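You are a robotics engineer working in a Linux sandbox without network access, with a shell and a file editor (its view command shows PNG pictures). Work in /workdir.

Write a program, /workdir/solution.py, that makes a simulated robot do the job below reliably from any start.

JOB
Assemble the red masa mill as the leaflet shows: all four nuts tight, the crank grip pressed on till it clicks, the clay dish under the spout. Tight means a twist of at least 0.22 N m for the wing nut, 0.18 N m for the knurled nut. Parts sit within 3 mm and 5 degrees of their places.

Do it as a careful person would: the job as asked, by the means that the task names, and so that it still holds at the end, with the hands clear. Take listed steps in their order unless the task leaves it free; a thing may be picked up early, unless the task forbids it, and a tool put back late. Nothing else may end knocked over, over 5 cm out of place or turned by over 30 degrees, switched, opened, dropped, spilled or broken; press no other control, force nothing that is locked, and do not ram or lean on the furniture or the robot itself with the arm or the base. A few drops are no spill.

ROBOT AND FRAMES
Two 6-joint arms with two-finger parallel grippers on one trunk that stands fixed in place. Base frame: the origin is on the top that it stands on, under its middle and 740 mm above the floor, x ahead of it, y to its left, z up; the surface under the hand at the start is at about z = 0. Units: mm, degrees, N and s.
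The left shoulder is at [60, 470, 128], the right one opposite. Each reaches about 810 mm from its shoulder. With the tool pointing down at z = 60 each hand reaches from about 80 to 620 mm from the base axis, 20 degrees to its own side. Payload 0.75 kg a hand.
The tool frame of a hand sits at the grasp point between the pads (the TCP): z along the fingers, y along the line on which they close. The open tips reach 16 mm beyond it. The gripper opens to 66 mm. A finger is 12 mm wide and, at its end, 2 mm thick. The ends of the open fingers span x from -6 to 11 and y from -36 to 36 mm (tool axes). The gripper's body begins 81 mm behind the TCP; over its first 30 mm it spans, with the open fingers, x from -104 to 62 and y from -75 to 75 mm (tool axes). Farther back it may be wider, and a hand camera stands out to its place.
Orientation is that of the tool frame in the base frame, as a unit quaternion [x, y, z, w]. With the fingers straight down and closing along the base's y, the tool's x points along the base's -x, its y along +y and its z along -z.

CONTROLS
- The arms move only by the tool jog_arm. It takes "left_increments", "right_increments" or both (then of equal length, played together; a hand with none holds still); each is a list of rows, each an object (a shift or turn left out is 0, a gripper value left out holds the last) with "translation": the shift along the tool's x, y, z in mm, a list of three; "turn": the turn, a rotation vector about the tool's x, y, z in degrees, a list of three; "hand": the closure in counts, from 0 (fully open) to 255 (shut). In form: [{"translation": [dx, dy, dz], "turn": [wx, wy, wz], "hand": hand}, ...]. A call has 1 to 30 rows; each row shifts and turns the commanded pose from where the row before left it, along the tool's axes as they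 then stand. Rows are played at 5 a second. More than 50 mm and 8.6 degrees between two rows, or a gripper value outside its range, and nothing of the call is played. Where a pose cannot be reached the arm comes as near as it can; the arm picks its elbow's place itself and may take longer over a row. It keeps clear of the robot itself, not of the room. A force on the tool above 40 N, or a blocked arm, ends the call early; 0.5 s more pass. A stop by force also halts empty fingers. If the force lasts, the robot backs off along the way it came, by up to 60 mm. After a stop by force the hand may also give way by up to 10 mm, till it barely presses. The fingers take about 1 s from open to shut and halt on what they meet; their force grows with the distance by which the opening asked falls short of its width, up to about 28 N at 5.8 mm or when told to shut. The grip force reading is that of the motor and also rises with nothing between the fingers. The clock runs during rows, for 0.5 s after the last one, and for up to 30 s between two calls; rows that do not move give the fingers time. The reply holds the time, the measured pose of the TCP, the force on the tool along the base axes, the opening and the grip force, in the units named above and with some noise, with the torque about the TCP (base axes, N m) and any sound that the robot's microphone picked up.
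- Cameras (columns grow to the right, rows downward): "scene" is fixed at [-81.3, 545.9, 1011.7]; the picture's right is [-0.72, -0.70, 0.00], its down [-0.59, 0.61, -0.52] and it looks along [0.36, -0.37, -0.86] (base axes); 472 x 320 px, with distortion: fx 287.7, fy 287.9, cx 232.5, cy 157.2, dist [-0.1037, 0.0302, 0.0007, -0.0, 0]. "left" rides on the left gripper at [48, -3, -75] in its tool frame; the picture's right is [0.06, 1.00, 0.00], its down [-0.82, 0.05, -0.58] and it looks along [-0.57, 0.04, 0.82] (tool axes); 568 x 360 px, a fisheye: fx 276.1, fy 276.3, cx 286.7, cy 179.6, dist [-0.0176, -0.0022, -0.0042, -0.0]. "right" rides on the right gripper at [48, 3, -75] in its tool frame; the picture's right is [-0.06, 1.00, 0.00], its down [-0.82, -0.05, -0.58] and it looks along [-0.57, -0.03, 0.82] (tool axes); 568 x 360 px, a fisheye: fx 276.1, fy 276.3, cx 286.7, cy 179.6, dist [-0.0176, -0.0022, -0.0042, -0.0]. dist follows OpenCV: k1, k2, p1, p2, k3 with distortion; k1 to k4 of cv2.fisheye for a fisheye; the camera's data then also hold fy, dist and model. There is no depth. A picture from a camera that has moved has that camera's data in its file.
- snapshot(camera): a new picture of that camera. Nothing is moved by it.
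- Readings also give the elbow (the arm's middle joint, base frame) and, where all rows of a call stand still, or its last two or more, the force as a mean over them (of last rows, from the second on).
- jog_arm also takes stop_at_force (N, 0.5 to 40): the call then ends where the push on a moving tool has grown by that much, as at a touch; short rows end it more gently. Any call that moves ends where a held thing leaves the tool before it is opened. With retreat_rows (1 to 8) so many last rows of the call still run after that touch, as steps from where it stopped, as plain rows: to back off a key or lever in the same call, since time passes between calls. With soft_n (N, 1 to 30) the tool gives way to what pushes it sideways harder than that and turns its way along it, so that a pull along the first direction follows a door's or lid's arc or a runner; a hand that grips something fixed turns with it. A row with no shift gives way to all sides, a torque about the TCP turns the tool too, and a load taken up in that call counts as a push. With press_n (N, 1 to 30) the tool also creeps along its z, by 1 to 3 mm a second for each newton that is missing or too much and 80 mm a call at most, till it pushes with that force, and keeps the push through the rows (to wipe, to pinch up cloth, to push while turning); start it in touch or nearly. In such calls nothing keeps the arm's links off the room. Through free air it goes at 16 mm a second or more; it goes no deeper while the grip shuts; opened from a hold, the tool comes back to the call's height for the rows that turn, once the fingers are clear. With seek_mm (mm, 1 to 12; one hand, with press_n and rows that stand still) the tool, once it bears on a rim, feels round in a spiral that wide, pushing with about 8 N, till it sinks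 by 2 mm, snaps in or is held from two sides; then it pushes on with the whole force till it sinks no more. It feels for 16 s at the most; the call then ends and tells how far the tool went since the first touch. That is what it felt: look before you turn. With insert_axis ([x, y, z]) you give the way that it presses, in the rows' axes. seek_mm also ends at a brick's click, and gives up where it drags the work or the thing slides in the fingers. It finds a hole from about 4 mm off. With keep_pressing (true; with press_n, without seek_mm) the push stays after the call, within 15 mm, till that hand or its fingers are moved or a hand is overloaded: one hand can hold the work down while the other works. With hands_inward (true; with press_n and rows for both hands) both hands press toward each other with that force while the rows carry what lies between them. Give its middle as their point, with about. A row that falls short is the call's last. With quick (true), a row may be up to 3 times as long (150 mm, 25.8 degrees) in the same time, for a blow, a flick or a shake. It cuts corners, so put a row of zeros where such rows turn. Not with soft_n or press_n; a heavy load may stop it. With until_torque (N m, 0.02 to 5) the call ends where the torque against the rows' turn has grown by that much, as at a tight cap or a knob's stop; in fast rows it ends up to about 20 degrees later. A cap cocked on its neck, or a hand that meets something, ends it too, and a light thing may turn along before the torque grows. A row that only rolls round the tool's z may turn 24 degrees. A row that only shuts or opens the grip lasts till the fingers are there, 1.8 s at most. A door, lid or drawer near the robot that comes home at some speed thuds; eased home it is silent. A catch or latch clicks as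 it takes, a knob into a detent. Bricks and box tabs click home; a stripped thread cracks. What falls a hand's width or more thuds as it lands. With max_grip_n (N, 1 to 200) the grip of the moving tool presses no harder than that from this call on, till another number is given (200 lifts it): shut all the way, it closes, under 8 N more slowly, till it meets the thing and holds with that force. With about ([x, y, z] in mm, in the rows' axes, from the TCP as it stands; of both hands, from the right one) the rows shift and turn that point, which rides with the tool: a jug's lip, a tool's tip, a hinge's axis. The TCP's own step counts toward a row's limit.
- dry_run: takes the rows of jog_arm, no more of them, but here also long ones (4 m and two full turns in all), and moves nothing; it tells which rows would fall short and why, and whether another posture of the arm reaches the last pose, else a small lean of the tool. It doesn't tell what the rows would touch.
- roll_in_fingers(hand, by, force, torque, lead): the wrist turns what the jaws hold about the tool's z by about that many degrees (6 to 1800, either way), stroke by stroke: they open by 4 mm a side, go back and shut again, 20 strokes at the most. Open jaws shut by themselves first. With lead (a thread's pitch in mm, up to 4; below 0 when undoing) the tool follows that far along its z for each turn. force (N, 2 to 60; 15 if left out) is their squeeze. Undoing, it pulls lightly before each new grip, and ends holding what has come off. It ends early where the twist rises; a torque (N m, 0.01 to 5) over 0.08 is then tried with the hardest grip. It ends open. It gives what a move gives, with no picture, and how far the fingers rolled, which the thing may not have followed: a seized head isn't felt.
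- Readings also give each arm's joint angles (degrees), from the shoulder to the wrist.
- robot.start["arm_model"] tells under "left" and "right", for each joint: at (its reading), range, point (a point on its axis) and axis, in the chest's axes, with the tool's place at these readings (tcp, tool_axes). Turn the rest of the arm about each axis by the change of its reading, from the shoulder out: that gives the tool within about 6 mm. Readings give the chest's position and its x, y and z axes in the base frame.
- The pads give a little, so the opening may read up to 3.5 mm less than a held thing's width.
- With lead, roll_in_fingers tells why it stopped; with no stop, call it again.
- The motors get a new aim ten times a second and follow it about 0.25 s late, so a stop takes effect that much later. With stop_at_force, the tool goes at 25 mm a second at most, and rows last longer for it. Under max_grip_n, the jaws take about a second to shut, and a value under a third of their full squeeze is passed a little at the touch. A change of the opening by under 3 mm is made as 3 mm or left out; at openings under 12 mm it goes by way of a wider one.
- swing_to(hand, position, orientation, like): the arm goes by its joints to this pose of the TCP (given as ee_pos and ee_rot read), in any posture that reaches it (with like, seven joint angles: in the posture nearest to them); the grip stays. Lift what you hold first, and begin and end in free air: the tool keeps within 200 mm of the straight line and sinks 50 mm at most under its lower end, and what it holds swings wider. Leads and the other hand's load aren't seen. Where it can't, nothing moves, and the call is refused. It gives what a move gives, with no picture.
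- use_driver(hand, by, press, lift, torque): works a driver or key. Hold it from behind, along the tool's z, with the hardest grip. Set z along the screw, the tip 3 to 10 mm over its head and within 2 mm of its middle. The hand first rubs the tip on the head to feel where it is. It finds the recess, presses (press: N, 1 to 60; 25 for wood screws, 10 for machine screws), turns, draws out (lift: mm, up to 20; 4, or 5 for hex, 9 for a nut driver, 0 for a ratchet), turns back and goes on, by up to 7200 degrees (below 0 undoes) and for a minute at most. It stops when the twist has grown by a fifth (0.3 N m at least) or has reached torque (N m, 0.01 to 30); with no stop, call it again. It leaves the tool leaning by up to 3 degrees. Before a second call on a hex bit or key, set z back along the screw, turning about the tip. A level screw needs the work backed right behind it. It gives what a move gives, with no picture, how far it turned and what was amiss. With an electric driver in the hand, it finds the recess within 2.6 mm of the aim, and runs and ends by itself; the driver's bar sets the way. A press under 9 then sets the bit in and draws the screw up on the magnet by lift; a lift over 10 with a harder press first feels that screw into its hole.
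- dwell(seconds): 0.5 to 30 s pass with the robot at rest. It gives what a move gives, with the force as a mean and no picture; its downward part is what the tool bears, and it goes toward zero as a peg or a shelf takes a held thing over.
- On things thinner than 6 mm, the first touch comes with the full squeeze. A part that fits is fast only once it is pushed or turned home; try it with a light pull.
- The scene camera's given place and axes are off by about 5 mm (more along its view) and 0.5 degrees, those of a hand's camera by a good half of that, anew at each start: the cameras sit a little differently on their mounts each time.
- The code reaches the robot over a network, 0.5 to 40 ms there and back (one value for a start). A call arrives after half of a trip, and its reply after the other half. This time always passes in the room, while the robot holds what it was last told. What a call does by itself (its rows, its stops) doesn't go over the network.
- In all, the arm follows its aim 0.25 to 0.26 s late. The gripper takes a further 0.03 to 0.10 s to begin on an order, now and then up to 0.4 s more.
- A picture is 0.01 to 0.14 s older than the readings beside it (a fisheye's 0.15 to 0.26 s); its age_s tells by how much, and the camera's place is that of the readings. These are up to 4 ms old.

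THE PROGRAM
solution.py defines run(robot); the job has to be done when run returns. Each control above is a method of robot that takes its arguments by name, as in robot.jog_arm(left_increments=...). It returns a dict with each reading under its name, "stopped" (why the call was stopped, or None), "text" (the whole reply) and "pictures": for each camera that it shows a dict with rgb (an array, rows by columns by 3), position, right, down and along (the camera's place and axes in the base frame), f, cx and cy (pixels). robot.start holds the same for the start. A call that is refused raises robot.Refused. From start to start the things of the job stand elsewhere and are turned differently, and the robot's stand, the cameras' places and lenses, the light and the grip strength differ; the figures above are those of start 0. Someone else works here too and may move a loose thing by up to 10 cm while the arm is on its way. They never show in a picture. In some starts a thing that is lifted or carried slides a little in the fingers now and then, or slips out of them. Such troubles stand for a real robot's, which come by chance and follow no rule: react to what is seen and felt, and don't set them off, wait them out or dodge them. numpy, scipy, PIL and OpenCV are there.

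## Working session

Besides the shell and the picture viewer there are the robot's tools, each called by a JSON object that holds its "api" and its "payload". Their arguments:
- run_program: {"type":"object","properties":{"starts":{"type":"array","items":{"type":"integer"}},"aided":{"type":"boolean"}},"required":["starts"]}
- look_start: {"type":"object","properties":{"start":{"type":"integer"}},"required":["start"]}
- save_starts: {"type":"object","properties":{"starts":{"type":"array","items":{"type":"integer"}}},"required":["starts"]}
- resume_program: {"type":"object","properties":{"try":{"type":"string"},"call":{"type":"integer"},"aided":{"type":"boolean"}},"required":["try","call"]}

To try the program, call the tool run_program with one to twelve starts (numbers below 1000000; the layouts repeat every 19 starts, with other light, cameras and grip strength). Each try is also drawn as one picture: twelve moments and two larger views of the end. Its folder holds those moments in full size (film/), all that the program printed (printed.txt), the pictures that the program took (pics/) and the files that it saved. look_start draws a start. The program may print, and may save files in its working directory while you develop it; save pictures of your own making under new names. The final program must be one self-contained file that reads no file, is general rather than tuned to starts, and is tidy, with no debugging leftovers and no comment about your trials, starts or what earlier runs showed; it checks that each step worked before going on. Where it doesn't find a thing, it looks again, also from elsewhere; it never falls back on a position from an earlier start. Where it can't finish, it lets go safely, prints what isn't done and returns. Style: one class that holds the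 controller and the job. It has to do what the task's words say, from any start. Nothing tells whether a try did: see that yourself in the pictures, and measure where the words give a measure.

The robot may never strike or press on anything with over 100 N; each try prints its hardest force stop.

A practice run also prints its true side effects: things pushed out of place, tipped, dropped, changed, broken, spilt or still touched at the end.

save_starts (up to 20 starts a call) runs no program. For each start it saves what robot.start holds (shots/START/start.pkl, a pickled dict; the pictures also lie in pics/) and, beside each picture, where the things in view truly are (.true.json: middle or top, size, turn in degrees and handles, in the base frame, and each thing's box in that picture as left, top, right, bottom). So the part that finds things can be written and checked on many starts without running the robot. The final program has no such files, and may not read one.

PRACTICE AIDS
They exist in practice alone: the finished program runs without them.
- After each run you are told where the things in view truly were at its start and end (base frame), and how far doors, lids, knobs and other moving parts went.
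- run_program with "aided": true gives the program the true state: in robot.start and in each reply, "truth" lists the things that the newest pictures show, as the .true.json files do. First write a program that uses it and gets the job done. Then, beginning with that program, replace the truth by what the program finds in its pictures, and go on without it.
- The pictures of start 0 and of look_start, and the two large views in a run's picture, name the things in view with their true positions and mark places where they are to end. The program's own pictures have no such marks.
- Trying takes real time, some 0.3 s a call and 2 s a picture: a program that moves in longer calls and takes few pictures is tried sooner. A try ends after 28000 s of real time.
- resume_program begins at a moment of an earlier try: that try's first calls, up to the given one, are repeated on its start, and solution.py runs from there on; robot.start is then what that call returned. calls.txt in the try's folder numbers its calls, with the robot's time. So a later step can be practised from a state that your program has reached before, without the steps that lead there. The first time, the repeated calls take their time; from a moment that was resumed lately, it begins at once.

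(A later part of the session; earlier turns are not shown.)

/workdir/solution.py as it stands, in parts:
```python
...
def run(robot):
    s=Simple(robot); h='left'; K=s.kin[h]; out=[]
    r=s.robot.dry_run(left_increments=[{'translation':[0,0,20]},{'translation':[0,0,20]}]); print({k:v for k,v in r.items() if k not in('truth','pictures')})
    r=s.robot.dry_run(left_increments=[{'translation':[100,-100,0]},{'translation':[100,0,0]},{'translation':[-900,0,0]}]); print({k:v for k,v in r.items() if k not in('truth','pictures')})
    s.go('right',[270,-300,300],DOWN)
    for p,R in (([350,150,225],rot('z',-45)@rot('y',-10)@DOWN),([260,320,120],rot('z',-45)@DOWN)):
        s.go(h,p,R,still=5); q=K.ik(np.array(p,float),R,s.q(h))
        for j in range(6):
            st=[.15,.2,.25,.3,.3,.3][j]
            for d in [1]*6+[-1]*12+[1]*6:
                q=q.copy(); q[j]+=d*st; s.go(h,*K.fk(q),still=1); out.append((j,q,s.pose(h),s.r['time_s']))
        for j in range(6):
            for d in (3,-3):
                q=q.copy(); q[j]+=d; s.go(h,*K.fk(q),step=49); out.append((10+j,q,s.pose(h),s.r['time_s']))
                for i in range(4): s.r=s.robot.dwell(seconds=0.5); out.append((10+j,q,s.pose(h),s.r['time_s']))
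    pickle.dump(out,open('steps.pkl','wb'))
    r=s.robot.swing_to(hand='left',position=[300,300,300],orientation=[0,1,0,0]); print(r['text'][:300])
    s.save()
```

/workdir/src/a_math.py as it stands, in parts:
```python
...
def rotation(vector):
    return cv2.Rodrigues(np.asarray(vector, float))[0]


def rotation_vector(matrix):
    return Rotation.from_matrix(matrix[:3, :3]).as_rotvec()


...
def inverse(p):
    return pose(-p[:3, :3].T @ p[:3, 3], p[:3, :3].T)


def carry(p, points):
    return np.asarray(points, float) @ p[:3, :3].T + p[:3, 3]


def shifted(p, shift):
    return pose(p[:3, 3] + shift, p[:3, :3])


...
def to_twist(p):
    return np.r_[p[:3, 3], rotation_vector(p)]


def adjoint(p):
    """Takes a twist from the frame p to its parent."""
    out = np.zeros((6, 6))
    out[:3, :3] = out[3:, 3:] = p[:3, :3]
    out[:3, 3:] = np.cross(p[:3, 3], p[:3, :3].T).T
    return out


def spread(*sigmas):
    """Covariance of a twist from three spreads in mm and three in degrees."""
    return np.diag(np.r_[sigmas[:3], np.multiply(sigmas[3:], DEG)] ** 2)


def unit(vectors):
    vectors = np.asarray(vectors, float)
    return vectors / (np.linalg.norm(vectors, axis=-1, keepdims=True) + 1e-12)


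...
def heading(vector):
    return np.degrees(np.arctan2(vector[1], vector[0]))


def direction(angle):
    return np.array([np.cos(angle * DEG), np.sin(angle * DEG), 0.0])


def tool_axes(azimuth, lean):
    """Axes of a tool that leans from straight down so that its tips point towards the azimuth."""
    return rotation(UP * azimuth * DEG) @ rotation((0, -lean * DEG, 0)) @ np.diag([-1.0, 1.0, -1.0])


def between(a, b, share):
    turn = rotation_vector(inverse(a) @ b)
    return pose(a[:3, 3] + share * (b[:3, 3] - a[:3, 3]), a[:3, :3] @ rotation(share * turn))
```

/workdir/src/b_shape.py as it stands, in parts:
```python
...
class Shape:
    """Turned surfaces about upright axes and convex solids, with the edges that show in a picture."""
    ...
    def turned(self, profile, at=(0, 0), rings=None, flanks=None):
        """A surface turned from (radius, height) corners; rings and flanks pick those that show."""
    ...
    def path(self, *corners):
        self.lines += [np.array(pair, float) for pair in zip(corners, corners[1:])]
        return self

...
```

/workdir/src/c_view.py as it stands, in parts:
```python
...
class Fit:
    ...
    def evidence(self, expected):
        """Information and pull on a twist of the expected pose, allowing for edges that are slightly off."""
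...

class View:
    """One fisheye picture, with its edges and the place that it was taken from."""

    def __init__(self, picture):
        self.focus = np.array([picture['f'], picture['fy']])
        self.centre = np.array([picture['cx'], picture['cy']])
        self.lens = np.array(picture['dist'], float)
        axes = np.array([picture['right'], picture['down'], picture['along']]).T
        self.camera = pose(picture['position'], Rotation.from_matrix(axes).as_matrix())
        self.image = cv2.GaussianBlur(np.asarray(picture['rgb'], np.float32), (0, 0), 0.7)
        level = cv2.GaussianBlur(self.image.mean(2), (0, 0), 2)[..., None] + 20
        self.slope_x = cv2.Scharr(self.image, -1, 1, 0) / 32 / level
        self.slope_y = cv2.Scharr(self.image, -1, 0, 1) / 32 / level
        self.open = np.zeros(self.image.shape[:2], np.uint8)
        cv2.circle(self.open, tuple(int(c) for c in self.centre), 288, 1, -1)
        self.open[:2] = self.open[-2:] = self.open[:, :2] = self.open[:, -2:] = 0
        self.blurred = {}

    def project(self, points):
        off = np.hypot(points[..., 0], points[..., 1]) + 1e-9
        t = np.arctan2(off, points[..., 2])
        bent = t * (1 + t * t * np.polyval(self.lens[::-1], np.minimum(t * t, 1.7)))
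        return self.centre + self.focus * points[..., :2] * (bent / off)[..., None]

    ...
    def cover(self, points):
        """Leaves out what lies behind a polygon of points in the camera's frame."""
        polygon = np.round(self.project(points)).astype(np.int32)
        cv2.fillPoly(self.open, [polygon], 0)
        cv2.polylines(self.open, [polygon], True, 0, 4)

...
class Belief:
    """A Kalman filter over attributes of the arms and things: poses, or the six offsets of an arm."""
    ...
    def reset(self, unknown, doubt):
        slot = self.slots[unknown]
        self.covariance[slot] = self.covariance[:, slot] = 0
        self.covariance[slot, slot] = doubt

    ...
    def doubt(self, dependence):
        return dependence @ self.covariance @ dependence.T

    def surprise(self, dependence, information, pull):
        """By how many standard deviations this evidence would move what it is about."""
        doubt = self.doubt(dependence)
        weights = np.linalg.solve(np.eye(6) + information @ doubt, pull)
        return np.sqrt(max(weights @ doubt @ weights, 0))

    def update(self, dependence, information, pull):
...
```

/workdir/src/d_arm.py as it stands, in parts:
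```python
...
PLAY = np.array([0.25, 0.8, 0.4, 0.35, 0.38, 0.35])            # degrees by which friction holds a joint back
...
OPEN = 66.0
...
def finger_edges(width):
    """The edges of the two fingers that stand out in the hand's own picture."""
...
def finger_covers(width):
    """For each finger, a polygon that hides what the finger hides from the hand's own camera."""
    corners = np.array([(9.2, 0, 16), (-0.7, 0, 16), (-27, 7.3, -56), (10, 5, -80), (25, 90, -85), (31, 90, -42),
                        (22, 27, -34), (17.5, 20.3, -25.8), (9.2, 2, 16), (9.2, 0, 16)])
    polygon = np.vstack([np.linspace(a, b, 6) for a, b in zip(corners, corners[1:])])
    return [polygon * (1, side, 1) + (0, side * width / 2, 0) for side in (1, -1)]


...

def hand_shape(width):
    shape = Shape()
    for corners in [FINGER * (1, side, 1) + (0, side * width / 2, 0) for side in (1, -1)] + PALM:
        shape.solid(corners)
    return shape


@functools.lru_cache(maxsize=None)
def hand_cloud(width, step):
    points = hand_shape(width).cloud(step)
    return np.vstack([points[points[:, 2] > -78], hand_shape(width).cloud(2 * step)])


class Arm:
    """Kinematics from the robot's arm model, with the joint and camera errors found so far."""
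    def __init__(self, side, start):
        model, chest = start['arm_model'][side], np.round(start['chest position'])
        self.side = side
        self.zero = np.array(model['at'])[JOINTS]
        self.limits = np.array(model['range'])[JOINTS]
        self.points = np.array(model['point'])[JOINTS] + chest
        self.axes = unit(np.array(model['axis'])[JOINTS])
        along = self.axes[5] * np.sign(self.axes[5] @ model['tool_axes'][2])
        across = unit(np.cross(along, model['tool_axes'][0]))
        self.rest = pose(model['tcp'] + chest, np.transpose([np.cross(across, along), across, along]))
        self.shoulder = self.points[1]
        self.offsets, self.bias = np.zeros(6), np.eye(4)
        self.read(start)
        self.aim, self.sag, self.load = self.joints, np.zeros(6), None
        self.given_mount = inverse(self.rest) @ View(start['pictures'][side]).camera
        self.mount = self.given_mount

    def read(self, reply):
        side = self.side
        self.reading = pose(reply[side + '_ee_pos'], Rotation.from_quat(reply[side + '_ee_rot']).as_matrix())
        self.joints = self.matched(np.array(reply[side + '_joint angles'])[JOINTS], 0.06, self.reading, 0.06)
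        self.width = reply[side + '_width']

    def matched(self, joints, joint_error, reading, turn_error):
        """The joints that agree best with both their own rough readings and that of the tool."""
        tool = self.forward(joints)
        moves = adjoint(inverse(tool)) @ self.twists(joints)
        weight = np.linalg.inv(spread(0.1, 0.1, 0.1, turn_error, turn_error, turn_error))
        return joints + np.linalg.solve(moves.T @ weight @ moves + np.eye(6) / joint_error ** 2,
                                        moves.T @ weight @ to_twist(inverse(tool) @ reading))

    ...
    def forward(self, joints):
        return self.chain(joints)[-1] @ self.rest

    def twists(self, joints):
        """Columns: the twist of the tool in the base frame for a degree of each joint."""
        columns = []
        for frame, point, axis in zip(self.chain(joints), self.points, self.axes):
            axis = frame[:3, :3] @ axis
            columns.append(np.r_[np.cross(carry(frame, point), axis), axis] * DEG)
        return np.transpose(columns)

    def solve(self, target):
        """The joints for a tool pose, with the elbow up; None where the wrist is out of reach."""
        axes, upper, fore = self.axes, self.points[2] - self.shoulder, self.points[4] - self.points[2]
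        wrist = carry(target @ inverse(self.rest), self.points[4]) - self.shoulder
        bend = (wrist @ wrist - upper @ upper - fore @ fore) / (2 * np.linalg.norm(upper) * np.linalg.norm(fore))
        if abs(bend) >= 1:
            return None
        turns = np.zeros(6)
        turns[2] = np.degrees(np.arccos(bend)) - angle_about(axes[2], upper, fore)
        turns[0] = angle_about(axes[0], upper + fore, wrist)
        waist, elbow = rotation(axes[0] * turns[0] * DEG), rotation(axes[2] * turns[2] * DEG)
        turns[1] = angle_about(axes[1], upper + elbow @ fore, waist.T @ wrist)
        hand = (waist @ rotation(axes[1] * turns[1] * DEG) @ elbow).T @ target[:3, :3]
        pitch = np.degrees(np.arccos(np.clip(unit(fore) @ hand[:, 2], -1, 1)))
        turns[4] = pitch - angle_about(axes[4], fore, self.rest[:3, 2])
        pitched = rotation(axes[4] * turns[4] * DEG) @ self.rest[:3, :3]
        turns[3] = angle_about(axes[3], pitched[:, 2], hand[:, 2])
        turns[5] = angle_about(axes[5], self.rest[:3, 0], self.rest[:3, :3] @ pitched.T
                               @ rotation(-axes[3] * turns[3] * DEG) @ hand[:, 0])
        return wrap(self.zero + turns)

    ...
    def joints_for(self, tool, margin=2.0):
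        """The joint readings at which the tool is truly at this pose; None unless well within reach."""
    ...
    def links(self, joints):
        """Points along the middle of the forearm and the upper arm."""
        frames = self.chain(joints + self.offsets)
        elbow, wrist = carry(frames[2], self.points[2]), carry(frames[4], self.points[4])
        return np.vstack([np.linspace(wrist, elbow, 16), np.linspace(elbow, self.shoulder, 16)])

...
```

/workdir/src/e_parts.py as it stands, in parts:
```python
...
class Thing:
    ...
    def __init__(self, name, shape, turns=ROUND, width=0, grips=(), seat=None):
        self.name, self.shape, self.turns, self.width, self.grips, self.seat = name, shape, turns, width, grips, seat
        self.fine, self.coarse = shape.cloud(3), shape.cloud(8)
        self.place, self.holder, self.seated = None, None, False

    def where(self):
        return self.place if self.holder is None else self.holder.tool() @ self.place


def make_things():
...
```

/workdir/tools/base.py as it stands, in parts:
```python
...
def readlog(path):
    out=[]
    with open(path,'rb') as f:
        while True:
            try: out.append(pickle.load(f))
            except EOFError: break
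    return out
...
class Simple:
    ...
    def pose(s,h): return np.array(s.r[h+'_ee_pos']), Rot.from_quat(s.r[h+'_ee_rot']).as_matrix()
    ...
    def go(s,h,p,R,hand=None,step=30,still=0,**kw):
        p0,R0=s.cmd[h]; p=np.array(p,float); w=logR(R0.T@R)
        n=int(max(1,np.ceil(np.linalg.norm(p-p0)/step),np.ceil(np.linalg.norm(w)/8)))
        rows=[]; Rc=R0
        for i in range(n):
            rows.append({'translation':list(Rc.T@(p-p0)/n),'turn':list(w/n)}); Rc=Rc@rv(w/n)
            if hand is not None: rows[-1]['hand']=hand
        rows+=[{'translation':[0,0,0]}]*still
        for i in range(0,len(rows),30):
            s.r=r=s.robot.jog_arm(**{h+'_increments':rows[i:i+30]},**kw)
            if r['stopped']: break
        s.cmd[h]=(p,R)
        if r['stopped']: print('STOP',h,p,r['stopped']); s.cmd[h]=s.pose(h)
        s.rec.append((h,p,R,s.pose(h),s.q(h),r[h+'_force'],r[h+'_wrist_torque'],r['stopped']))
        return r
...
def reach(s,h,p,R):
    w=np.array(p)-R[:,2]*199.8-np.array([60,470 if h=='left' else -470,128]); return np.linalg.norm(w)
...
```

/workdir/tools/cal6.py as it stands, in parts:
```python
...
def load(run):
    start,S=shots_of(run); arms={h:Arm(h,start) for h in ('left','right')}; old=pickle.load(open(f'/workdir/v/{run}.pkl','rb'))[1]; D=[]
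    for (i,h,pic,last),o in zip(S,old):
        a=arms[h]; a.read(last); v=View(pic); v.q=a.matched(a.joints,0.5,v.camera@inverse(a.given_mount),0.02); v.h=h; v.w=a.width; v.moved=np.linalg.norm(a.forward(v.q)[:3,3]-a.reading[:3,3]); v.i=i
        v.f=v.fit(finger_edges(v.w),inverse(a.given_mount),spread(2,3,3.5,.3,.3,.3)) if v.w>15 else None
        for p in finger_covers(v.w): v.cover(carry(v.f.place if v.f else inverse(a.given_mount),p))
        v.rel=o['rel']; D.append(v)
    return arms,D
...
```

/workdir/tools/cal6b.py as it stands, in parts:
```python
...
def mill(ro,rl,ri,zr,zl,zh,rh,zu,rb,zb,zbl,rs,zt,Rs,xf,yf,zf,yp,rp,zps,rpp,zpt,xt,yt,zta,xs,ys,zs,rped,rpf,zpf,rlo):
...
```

```bash
cd /workdir && cat > src/g_job.py <<'E'


# ----------------------------------------------------------------------------------------------
# The controller and the job.
# ----------------------------------------------------------------------------------------------

ROOMY = 16.0      # mm kept clear around a hand that travels
FAR = 40.0        # gaps wider than this count alike


class Trouble(Exception):
    """A step did not go as it should."""


def span(a, b):
    """Roughly how far a hand's parts move between two poses."""
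    return max(np.linalg.norm(a[:3, 3] - b[:3, 3]), 4.5 * np.linalg.norm(rotation_vector(inverse(a) @ b)) / DEG)


class MillAssembler:
    def __init__(self, robot):
        self.robot, self.reply = robot, robot.start
        self.left, self.right = self.arms = [Arm(side, robot.start) for side in ('left', 'right')]
        self.things = make_things()
        self.named = {thing.name: thing for thing in self.things}
        self.mill = self.named['mill']
        self.belief = Belief([(arm, name) for arm in self.arms for name in ('offsets', 'mount', 'bias')]
                             + [(thing, 'place') for thing in self.things])
        self.fixtures = Shape().turned([(45, 0), (45, 700)], (-10, 0)).box((565, 110, 0), (760, 600, 260)).cloud(12)

    def other(self, arm):
        return self.right if arm is self.left else self.left

    # Moving ------------------------------------------------------------------------------------

    def order(self, control, **arguments):
        self.reply = getattr(self.robot, control)(**arguments)
        for arm in self.arms:
            arm.read(self.reply)
        return self.reply

    def take_over(self, arm):
        """Sets the arm's command to where the arm stands, so that later rows start from a known pose."""
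        aim = arm.joints + arm.sag
        tool = arm.forward(aim)
        self.order('swing_to', hand=arm.side, position=tool[:3, 3].tolist(),
                   orientation=Rotation.from_matrix(tool[:3, :3]).as_quat().tolist(), like=np.insert(aim, 2, 0).tolist())
        arm.aim = aim

    @staticmethod
    def rows(arm, aims):
        """The rows that lead the command through these joint aims."""
        rows, tools = [], [arm.forward(aim) for aim in [arm.aim, *aims]]
        for a, b in zip(tools, tools[1:]):
            count = int(span(a, b) // 38) + 1
            for i in range(count):
                step = to_twist(inverse(between(a, b, i / count)) @ between(a, b, (i + 1) / count))
                rows.append({'translation': step[:3].tolist(), 'turn': (step[3:] / DEG).tolist()})
        return rows

    def play(self, arm, aims, width=None, rest=0, **options):
        rows = self.rows(arm, aims) + [{'translation': [0, 0, 0]} for _ in range(rest)]
        if width is not None:
            rows[0]['hand'] = int(round(255 * (1 - np.clip(width / OPEN, 0, 1))))
        arm.aim = aims[-1] if len(aims) else arm.aim
        for first in range(0, len(rows), 30):
            reply = self.order('jog_arm', **{arm.side + '_increments': rows[first:first + 30]}, **options)
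            if reply['stopped'] or 'out of reach' in reply['text']:
                self.take_over(arm)
                raise Trouble(f"the {arm.side} arm stopped: {reply['stopped'] or 'out of reach'}")

    def glide(self, arm, way, pace, rest=0, lead=None, width=None):
        """Follows joint waypoints at a pace in mm a row, leading each joint by its friction and sag.

        With a lead the tool is taken to be in touch, so that falling short teaches nothing about the sag."""
        way = np.array([arm.joints, *way])
        tools = [arm.forward(joints) for joints in way]
        lengths = np.array([span(a, b) + 1e-3 for a, b in zip(tools, tools[1:])])
        middles = np.cumsum(lengths) - lengths / 2
        limits = np.r_[np.broadcast_to(pace, len(lengths)), 5, 5]
        paces = np.sqrt((limits ** 2 + 16 * abs(middles[:, None] - np.r_[middles, 0, lengths.sum()])).min(1))
        clock = np.r_[0, np.cumsum(lengths / paces)]
        times = np.linspace(0, clock[-1], int(np.ceil(clock[-1])) + 1)
        samples = np.transpose([np.interp(times, clock, column) for column in way.T])
        extra = np.zeros(6) if lead is None else lead
        side, aims = np.clip((arm.aim - arm.joints - arm.sag) / PLAY, -1, 1), []
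        for before, joints in zip(samples, samples[1:]):
            side = np.clip(side + (joints - before) / 0.1, -1, 1)
            aims.append(joints + arm.sag + side * PLAY + extra)
        self.play(arm, aims, width, rest)
        if lead is None:
            arm.sag = arm.sag + 0.7 * np.clip(way[-1] - arm.joints, -1, 1) * (abs(side) == 1)

    @staticmethod
    def line(arm, start, end):
        """Joint waypoints along a straight line; None where some of it is out of reach."""
        count = int(span(start, end) // 8) + 1
        way = [arm.joints_for(between(start, end, (i + 1) / count), 0) for i in range(count)]
        return None if any(joints is None for joints in way) else way

    def slide(self, arm, tool, pace=10, **options):
        way = self.line(arm, arm.tool(), tool)
        if way is None:
            raise Trouble(f'the {arm.side} arm cannot reach along its way')
        self.glide(arm, way, pace, **options)

    def set_fingers(self, arm, width):
        self.play(arm, [], width, rest=1)

    # Keeping clear -----------------------------------------------------------------------------

    def obstacles(self, arm, without=()):
        clouds = [carry(thing.where(), thing.fine) for thing in self.things
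                  if thing.place is not None and thing.holder is not arm and thing not in without]
        return cKDTree(np.vstack(clouds + [self.fixtures, self.other(arm).cloud()]), balanced_tree=False, compact_nodes=False)

    @staticmethod
    def gap(obstacles, points, limit=FAR):
        return min(obstacles.query(points, distance_upper_bound=limit)[0].min(), limit)

    def hand_gap(self, arm, obstacles, joints, width, step=4, limit=FAR):
        """The room around the hand and arm. Fingertips may come closer to the table than the rest."""
        cloud = hand_cloud(round(width), step)
        points = carry(arm.tool(joints), cloud)
        return min(self.gap(obstacles, points, limit), (points[:, 2] + 8 * (cloud[:, 2] > -15)).min(),
                   self.gap(obstacles, arm.links(joints)[:24], limit + 35) - 35)

    def load_gap(self, arm, obstacles, joints):
        if arm.load is None:
            return FAR
        points = carry(arm.tool(joints) @ arm.load.place, arm.load.coarse)
        return min(self.gap(obstacles, points), points[:, 2].min())

    def way_out(self, arm, obstacles, joints, width):
        """Waypoints from a tight place to where there is room to travel; None if there is no such way."""
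        def gaps(at):
            return np.array([self.hand_gap(arm, obstacles, at, width, limit=ROOMY + 3), self.load_gap(arm, obstacles, at)])

        start, first = arm.tool(joints), gaps(joints)
        if first.min() >= ROOMY:
            return []
        back, home = -start[:3, 2], unit((arm.shoulder - start[:3, 3]) * (1, 1, 0))
        ways = [UP, back] if arm.load else [back, UP]
        for way in ways + ([unit(UP + home), home] if first[1] > 4 else []):
            waypoints = []
            for distance in range(6, 260, 6):
                waypoints.append(arm.joints_for(shifted(start, way * distance), 0))
                if waypoints[-1] is None:
                    break
                now = gaps(waypoints[-1])
                if (now < np.where(first > 3, 2.2, 0)).any():
                    break
                if now.min() >= ROOMY:
                    return waypoints
                first = np.where(now > 5, np.maximum(first, now), first) if arm.load is None else first
        return None

    def crossing(self, arm, obstacles, start, end, width):
        """Waypoints and their room on the straight way between two postures; None if it is not clear."""
        count = int(max(span(arm.forward(start), arm.forward(end)), 6 * abs(end - start).max()) // 15) + 1
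        way, gaps = np.linspace(start, end, count + 1)[1:], []
        for joints in way:
            gaps.append(min(self.hand_gap(arm, obstacles, joints, width, 8), self.load_gap(arm, obstacles, joints)))
            if gaps[-1] < ROOMY - 3 or joints[4] < 8:
                return None
        return list(zip(way, gaps))

    def route(self, arm, obstacles, start, end, width):
        """A clear way between two roomy postures: straight, else over raised or drawn-in ones."""
        def detour(joints, up, inward):
            tool = arm.tool(joints)
            return arm.joints_for(shifted(tool, UP * up + inward * unit((arm.shoulder - tool[:3, 3]) * (1, 1, 0))))

        middle = (start + end) / 2
        shifts = [(up, inward) for up in (0, 40, 80, 140, 210, 280) for inward in (0, 70, 150)][1:]
        options = [[]] + [[detour(joints, *shift)] for shift in shifts for joints in (middle, start, end)]
        options += [[detour(start, *a), detour(end, *b)] for a in shifts[2::2] for b in shifts[2::2]]
        options = [[start, *vias, end] for vias in options if all(via is not None for via in vias)]
        crossing = functools.lru_cache(None)(lambda a, b: self.crossing(arm, obstacles, np.array(a), np.array(b), width))
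        for stops in sorted(options, key=lambda stops: (abs(np.diff(stops, axis=0)) * (3, 3, 2, 1, 1, 1)).max(1).sum()):
            legs = list(zip(map(tuple, stops), map(tuple, stops[1:])))
            if all(crossing(*leg) for leg in legs):
                return [point for leg in legs for point in crossing(*leg)]
        return None

    def travel(self, arm, tool, width=None, rest=1):
        """Takes the tool to a pose anywhere, clear of everything that is known."""
        obstacles, goal = self.obstacles(arm), arm.joints_for(tool, 0)
        if goal is None:
            raise Trouble(f'the {arm.side} arm cannot reach its goal')
        widest = arm.width if width is None else max(width, arm.width)
        out = self.way_out(arm, obstacles, arm.joints, arm.width)
        back = self.way_out(arm, obstacles, goal, arm.width if width is None else width)
        middle = None
        if out is not None and back is not None:
            middle = self.route(arm, obstacles, ([arm.joints] + out)[-1], ([goal] + back)[-1], widest)
        if middle is None:
            raise Trouble(f'the {arm.side} arm finds no clear way')
        if out and width is not None:
            self.glide(arm, out, 12)
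            out = []
        way = out + [joints for joints, _ in middle] + ([goal] + back)[-2::-1]
        paces = [12] * len(out) + [np.clip(gap, 12, 34) for _, gap in middle] + [12] * len(back)
        self.glide(arm, way, paces, rest, width=width)
        arm.bias = np.eye(4)
        self.belief.reset((arm, 'bias'), spread(0.6, 0.6, 0.6, 0.15, 0.15, 0.15))

    # Seeing ------------------------------------------------------------------------------------

    def snapshot(self, arm):
        """A picture with the arm, joints and opening that it was taken with."""
        picture = self.robot.snapshot(camera=arm.side)['pictures'][arm.side]
        arm.joints = arm.matched(arm.joints, 0.5, camera_pose(picture) @ inverse(arm.given_mount), 0.02)
        return picture, arm, arm.joints, arm.width

    @staticmethod
    def view(snapshot):
        picture, arm, joints, width = snapshot
        view = View(picture)
        view.arm, view.joints = arm, joints
        for polygon in finger_covers(width):
            view.cover(carry(inverse(arm.mount), polygon))
        return view

    @staticmethod
    def arm_terms(arm, joints, frame, sign):
        """How the arm's errors move its tool, as a twist in this frame."""
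        return [((arm, 'offsets'), sign * adjoint(inverse(frame)) @ arm.twists(joints + arm.offsets)),
                ((arm, 'bias'), sign * adjoint(inverse(frame) @ arm.tool(joints)))]

    def dependence(self, view, thing):
        """How all the unknowns move a thing as this view shows it."""
        arm, place = view.arm, thing.where()
        terms = [((thing, 'place'), np.eye(6)), ((arm, 'mount'), -adjoint(inverse(place) @ view.eye()))]
        terms += self.arm_terms(arm, view.joints, place, -1)
        if thing.holder:
            terms += self.arm_terms(thing.holder, thing.holder.joints, place, 1)
        return self.belief.dependence(terms)

    def hiders(self, view, thing):
        """The shapes, in the camera's frame, that may stand before a thing."""
        eye, into, other = view.eye()[:3, 3], inverse(view.eye()), self.other(view.arm)
        way = thing.where()[:3, 3] - eye
        hiders = [(hand_shape(other.width), into @ other.tool())]
        for near in self.things:
            if near is not thing and near.place is not None:
                off = near.where()[:3, 3] - eye
                if np.linalg.norm(off - way * np.clip(off @ way / (way @ way), 0, 1)) < near.size + thing.size:
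                    hiders.append((near.shape, into @ near.where()))
        return hiders

    def locate(self, view, thing, least=0.35):
        """Looks for a thing where it is believed to be, and improves all beliefs if it is seen there."""
        expected, dependence = inverse(view.eye()) @ thing.where(), self.dependence(view, thing)
        fit = view.fit(thing.shape, expected, self.belief.doubt(dependence), self.hiders(view, thing))
        if fit is None or fit.support < least or self.belief.surprise(dependence, *fit.evidence(expected)) > 5:
            return None
        self.belief.update(dependence, *fit.evidence(expected))
        return fit

    def look(self, arms, things):
        """Takes a picture with each hand and returns the things that were seen."""
        views = [self.view(self.snapshot(arm)) for arm in arms]
        return {thing for thing in things for view in views if self.locate(view, thing)}

    def believe(self, thing, place, doubt, holder=None):
        if thing.holder:
            thing.holder.load = None
        thing.place, thing.holder = place, holder
        if holder:
            holder.load = thing
        self.belief.reset((thing, 'place'), doubt)

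    @staticmethod
    def viewpoint(arm, target, distance, azimuth, lean, roll=0):
        """The tool pose whose camera has the target at this distance, ahead of the fingertips."""
        sight = unit((-0.3, 0, 0.95))
        axes = tool_axes(azimuth, lean) @ rotation(sight * roll * DEG)
        return pose(target - axes @ (arm.mount[:3, 3] + sight * distance), axes)

    def bearing(self, arm, point):
        return heading(point - arm.shoulder)

    def park(self, arm):
        home = pose(arm.shoulder * (1, 1, 0) + 260 * direction(-15 * np.sign(arm.shoulder[1])) + UP * 290,
                    tool_axes(-15 * np.sign(arm.shoulder[1]), 20))
        if span(arm.tool(), home) > 30:
            self.travel(arm, home, rest=0)

    # Calibrating -------------------------------------------------------------------------------

    def learn_mount(self, snapshot):
        """The fingers show in their own camera's picture and tell how it sits on the hand."""
        picture, arm, _, width = snapshot
        dependence, expected = self.belief.dependence([((arm, 'mount'), -adjoint(arm.mount))]), inverse(arm.mount)
        fit = View(picture).fit(finger_edges(width), expected, self.belief.doubt(dependence))
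        if fit and fit.support > 0.6:
            self.belief.update(dependence, *fit.evidence(expected))

    def doubt_arms(self, share):
        for arm in self.arms:
            self.belief.reset((arm, 'offsets'), np.diag(share * np.array([1.3, 0.5, 0.5, 3, 3, 3])) ** 2)
            self.belief.reset((arm, 'mount'), share ** 2 * spread(2.5, 2.5, 4, 0.3, 0.3, 0.3))

    def learn_from_mill(self, snapshot):
        arm = snapshot[1]
        self.belief.reset((arm, 'bias'), spread(0.3, 0.3, 0.3, 0.08, 0.08, 0.08))
        fit = self.locate(self.view(snapshot), self.mill, 0.45)
        arm.bias = np.eye(4)
        return fit

    def calibrate(self, snapshots):
        """Finds each arm's joint and camera errors from pictures of the mill, which is bolted down."""
        looks = {self.left: [(290, 0, 15, 0), (260, 35, 30, 40), (260, -25, 35, -45), (250, 10, 0, 85), (250, 10, 5, -80),
                             (280, 15, 55, 0), (230, 20, 12, 0)],
                 self.right: [(340, 0, 40, 0), (320, -25, 50, 35), (320, 20, 50, -40), (330, 0, 45, 80), (330, 0, 45, -80),
                              (300, -10, 70, 0), (400, -5, 35, 0)]}
        target = carry(self.mill.place, (0, 0, 80))
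        for arm in self.arms:
            self.park(self.other(arm))
            for distance, turn, lean, roll in looks[arm]:
                for farther in (0, 40, 80, 120):
                    tool = self.viewpoint(arm, target, distance + farther, self.bearing(arm, target) + turn, lean, roll)
                    joints = arm.joints_for(tool, 6)
                    if joints is not None and self.hand_gap(arm, self.obstacles(arm), joints, OPEN, 8) >= FAR:
                        self.travel(arm, tool, rest=2)
                        snapshots.append(self.snapshot(arm))
                        self.learn_from_mill(snapshots[-1])
                        break
        for share in (0.5, 0.3):
            self.doubt_arms(share)
            self.belief.reset((self.mill, 'place'), spread(3, 3, 0.01, 0.01, 0.01, 0.5))
            for arm in self.arms:
                for snapshot in [snapshot for snapshot in snapshots if snapshot[1] is arm][:3]:
                    self.learn_mount(snapshot)
            seen = [snapshot[1] for snapshot in snapshots if self.learn_from_mill(snapshot)]
        if min(seen.count(arm) for arm in self.arms) < 4:
            raise Trouble('the mill does not show clearly enough')
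        self.doubt_arms(0)
        self.belief.reset((self.mill, 'place'), np.zeros((6, 6)))
E
python - <<'E'
s=open('/workdir/src/c_view.py').read()
s=s.replace('''class View:
    """One fisheye picture, with its edges and the place that it was taken from."""

    def __init__(self, picture):
''','''def camera_pose(picture):
    axes = np.array([picture['right'], picture['down'], picture['along']]).T
    return pose(picture['position'], Rotation.from_matrix(axes).as_matrix())


class View:
    """One fisheye picture with its edges, and the arm and joints that it was taken with."""

    def __init__(self, picture, arm, joints):
        self.arm, self.joints = arm, joints
''')
s=s.replace('''        axes = np.array([picture['right'], picture['down'], picture['along']]).T
        self.camera = pose(picture['position'], Rotation.from_matrix(axes).as_matrix())
''','')
s=s.replace('''    def project(self''','''    def eye(self):
        """The camera's pose in the base frame."""
        return self.arm.tool(self.joints) @ self.arm.mount

    def project(self''')
open('/workdir/src/c_view.py','w').write(s)
s=open('/workdir/src/d_arm.py').read()
s=s.replace("View(start['pictures'][side]).camera","camera_pose(start['pictures'][side])")
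s=s.replace("def hand_shape(width):","@functools.lru_cache(maxsize=None)\ndef hand_shape(width):")
open('/workdir/src/d_arm.py','w').write(s)
s=open('/workdir/src/g_job.py').read()
s=s.replace('''        view = View(picture)
        view.arm, view.joints = arm, joints
''','''        view = View(picture, arm, joints)
''').replace("picture, arm, _, width = snapshot","picture, arm, joints, width = snapshot").replace("View(picture).fit(","View(picture, arm, joints).fit(").replace("hand_shape(other.width)","hand_shape(round(other.width))")
open('/workdir/src/g_job.py','w').write(s)
s=open('/workdir/src/e_parts.py').read()
s=s.replace("        self.place, self.holder, self.seated","        self.size = np.linalg.norm(self.coarse, axis=1).max()\n        self.place, self.holder, self.seated")
open('/workdir/src/e_parts.py','w').write(s)
E
sed -n 1,30p runs/006_start4/calls.txt; ls runs/006_start4 runs/006_start4/film; python - <<'E'
import sys; sys.path.insert(0,'/workdir/tools')
from base import readlog
L=readlog('/workdir/runs/006_start4/log.pkl')
r=[r for n,kw,r,dt in L if n=='snapshot'][0]; print(r['taken'],r['text'][:600], {k:v for k,v in r['pictures']['left'].items() if k!='rgb'} if 'left' in r['pictures'] else r['pictures'].keys()); print(L[0][2]['truth'] if 'truth' in L[0][2] else None)
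E
```

```text
1 2.0 s jog_arm
2 4.7 s jog_arm
3 4.7 s snapshot
4 7.1 s jog_arm
5 7.1 s snapshot
6 9.1 s jog_arm
7 9.1 s snapshot
8 12.7 s jog_arm
9 12.8 s snapshot
10 14.5 s jog_arm
11 14.6 s snapshot
12 16.1 s jog_arm
13 16.2 s snapshot
14 19.7 s dwell
15 19.7 s snapshot
16 22.1 s jog_arm
17 22.1 s snapshot
18 26.6 s jog_arm
19 26.6 s snapshot
20 30.6 s jog_arm
21 30.6 s snapshot
22 34.2 s jog_arm
23 34.2 s snapshot
24 37.0 s jog_arm
25 37.0 s snapshot
26 39.5 s jog_arm
27 39.5 s snapshot
28 43.0 s dwell
29 43.0 s snapshot
30 44.8 s jog_arm
runs/006_start4:
calls.txt
film
film.png
log.pkl
pics
printed.txt
rec.pkl
solution.py

runs/006_start4/film:
00_0s.png
01_20s.png
02_39s.png
03_51s.png
04_73s.png
05_89s.png
06_106s.png
07_125s.png
08_148s.png
09_165s.png
10_195s.png
11_223s.png
 taken {'position': array([326.4, 216. , 349.2]), 'right': array([ 0.7968,  0.5957, -0.1016]), 'down': array([ 0.5191, -0.5886,  0.6197]), 'along': array([ 0.3094, -0.5465, -0.7782]), 'f': 276.1, 'cx': 286.7, 'cy': 179.6, 'fy': 276.3, 'dist': array([-0.0176, -0.0022, -0.0042, -0.    ]), 'model': 'fisheye', 'age_s': 0.23}
[{'name': 'bronze bush', 'centre': [342.0, -54.0, 11.0], 'size': [32.0, 30.0, 22.0], 'yaw': -79.0, 'tilt': 0, 'foot_top_z': [0.0, 22.0]}, {'name': 'mill spindle', 'centre': [166.0, -300.0, 98.0], 'size': [14.0, 14.0, 182.0], 'yaw': -64.0, 'tilt': 0, 'foot_top_z': [7.0, 189.0]}, {'name': 'masa wiper', 'centre': [247.0, 170.0, 9.0], 'size': [112.0, 112.0, 18.0], 'yaw': -13.0, 'tilt': 0, 'foot_top_z': [0.0, 18.0]}, {'name': 'grinding plate', 'centre': [284.0, 328.0, 12.0], 'size': [100.0, 100.0, 24.0], 'yaw': -93.0, 'tilt': 0, 'foot_top_z': [0.0, 24.0]}, {'name': 'corn hopper', 'centre': [456.0, 579.0, 35.0], 'size': [125.0, 125.0, 70.0], 'yaw': -81.0, 'tilt': 0, 'foot_top_z':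 [0.0, 70.0]}, {'name': 'feed worm', 'centre': [304.0, -121.0, 17.0], 'size': [34.0, 34.0, 34.0], 'yaw': -96.0, 'tilt': 0, 'foot_top_z': [0.0, 34.0]}, {'name': 'ring gasket', 'centre': [243.0, 505.0, 16.0], 'size': [139.0, 139.0, 4.0], 'yaw': -89.0, 'tilt': 0, 'foot_top_z': [14.0, 18.0]}, {'name': 'upper plate', 'centre': [452.0, 352.0, 15.0], 'size': [174.0, 173.0, 30.0], 'yaw': -90.0, 'tilt': 0, 'foot_top_z': [0.0, 30.0]}, {'name': 'bearing bridge', 'centre': [616.0, -201.0, 7.0], 'size': [240.0, 36.0, 14.0], 'yaw': -98.0, 'tilt': 0, 'foot_top_z': [0.0, 14.0]}, {'name': 'nylon bush', 'centre': [363.0, -104.0, 12.0], 'size': [30.0, 29.0, 24.0], 'yaw': -92.0, 'tilt': 0, 'foot_top_z': [0.0, 24.0]}, {'name': 'mill crank', 'centre': [490.0, -90.0, 15.0], 'size': [137.0, 28.0, 30.0], 'yaw': -96.0, 'tilt': 0, 'foot_top_z': [0.0, 30.0]}, {'name': 'crank washer', 'centre': [144.0, -256.0, 39.0], 'size': [24.0, 24.0, 3.0], 'yaw': -64.0, 'tilt': 0, 'foot_top_z': [37.0, 40.0]}, {'name': 'clay dish', 'centre': [340.0, -288.0, 19.0], 'size': [110.0, 107.0, 39.0], 'yaw': -94.0, 'tilt': 0, 'foot_top_z': [0.0, 39.0]}, {'name': 'wing nut', 'centre': [187.0, -24.0, 10.0], 'size': [34.0, 14.0, 19.0], 'yaw': -51.0, 'tilt': 0, 'foot_top_z': [0.0, 19.0]}, {'name': 'wing nut', 'centre': [130.0, -29.0, 10.0], 'size': [34.0, 14.0, 19.0], 'yaw': -34.0, 'tilt': 0, 'foot_top_z': [0.0, 19.0]}, {'name': 'wing nut', 'centre': [226.0, -111.0, 10.0], 'size': [34.0, 14.0, 19.0], 'yaw': -18.0, 'tilt': 0, 'foot_top_z': [0.0, 19.0]}]
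```

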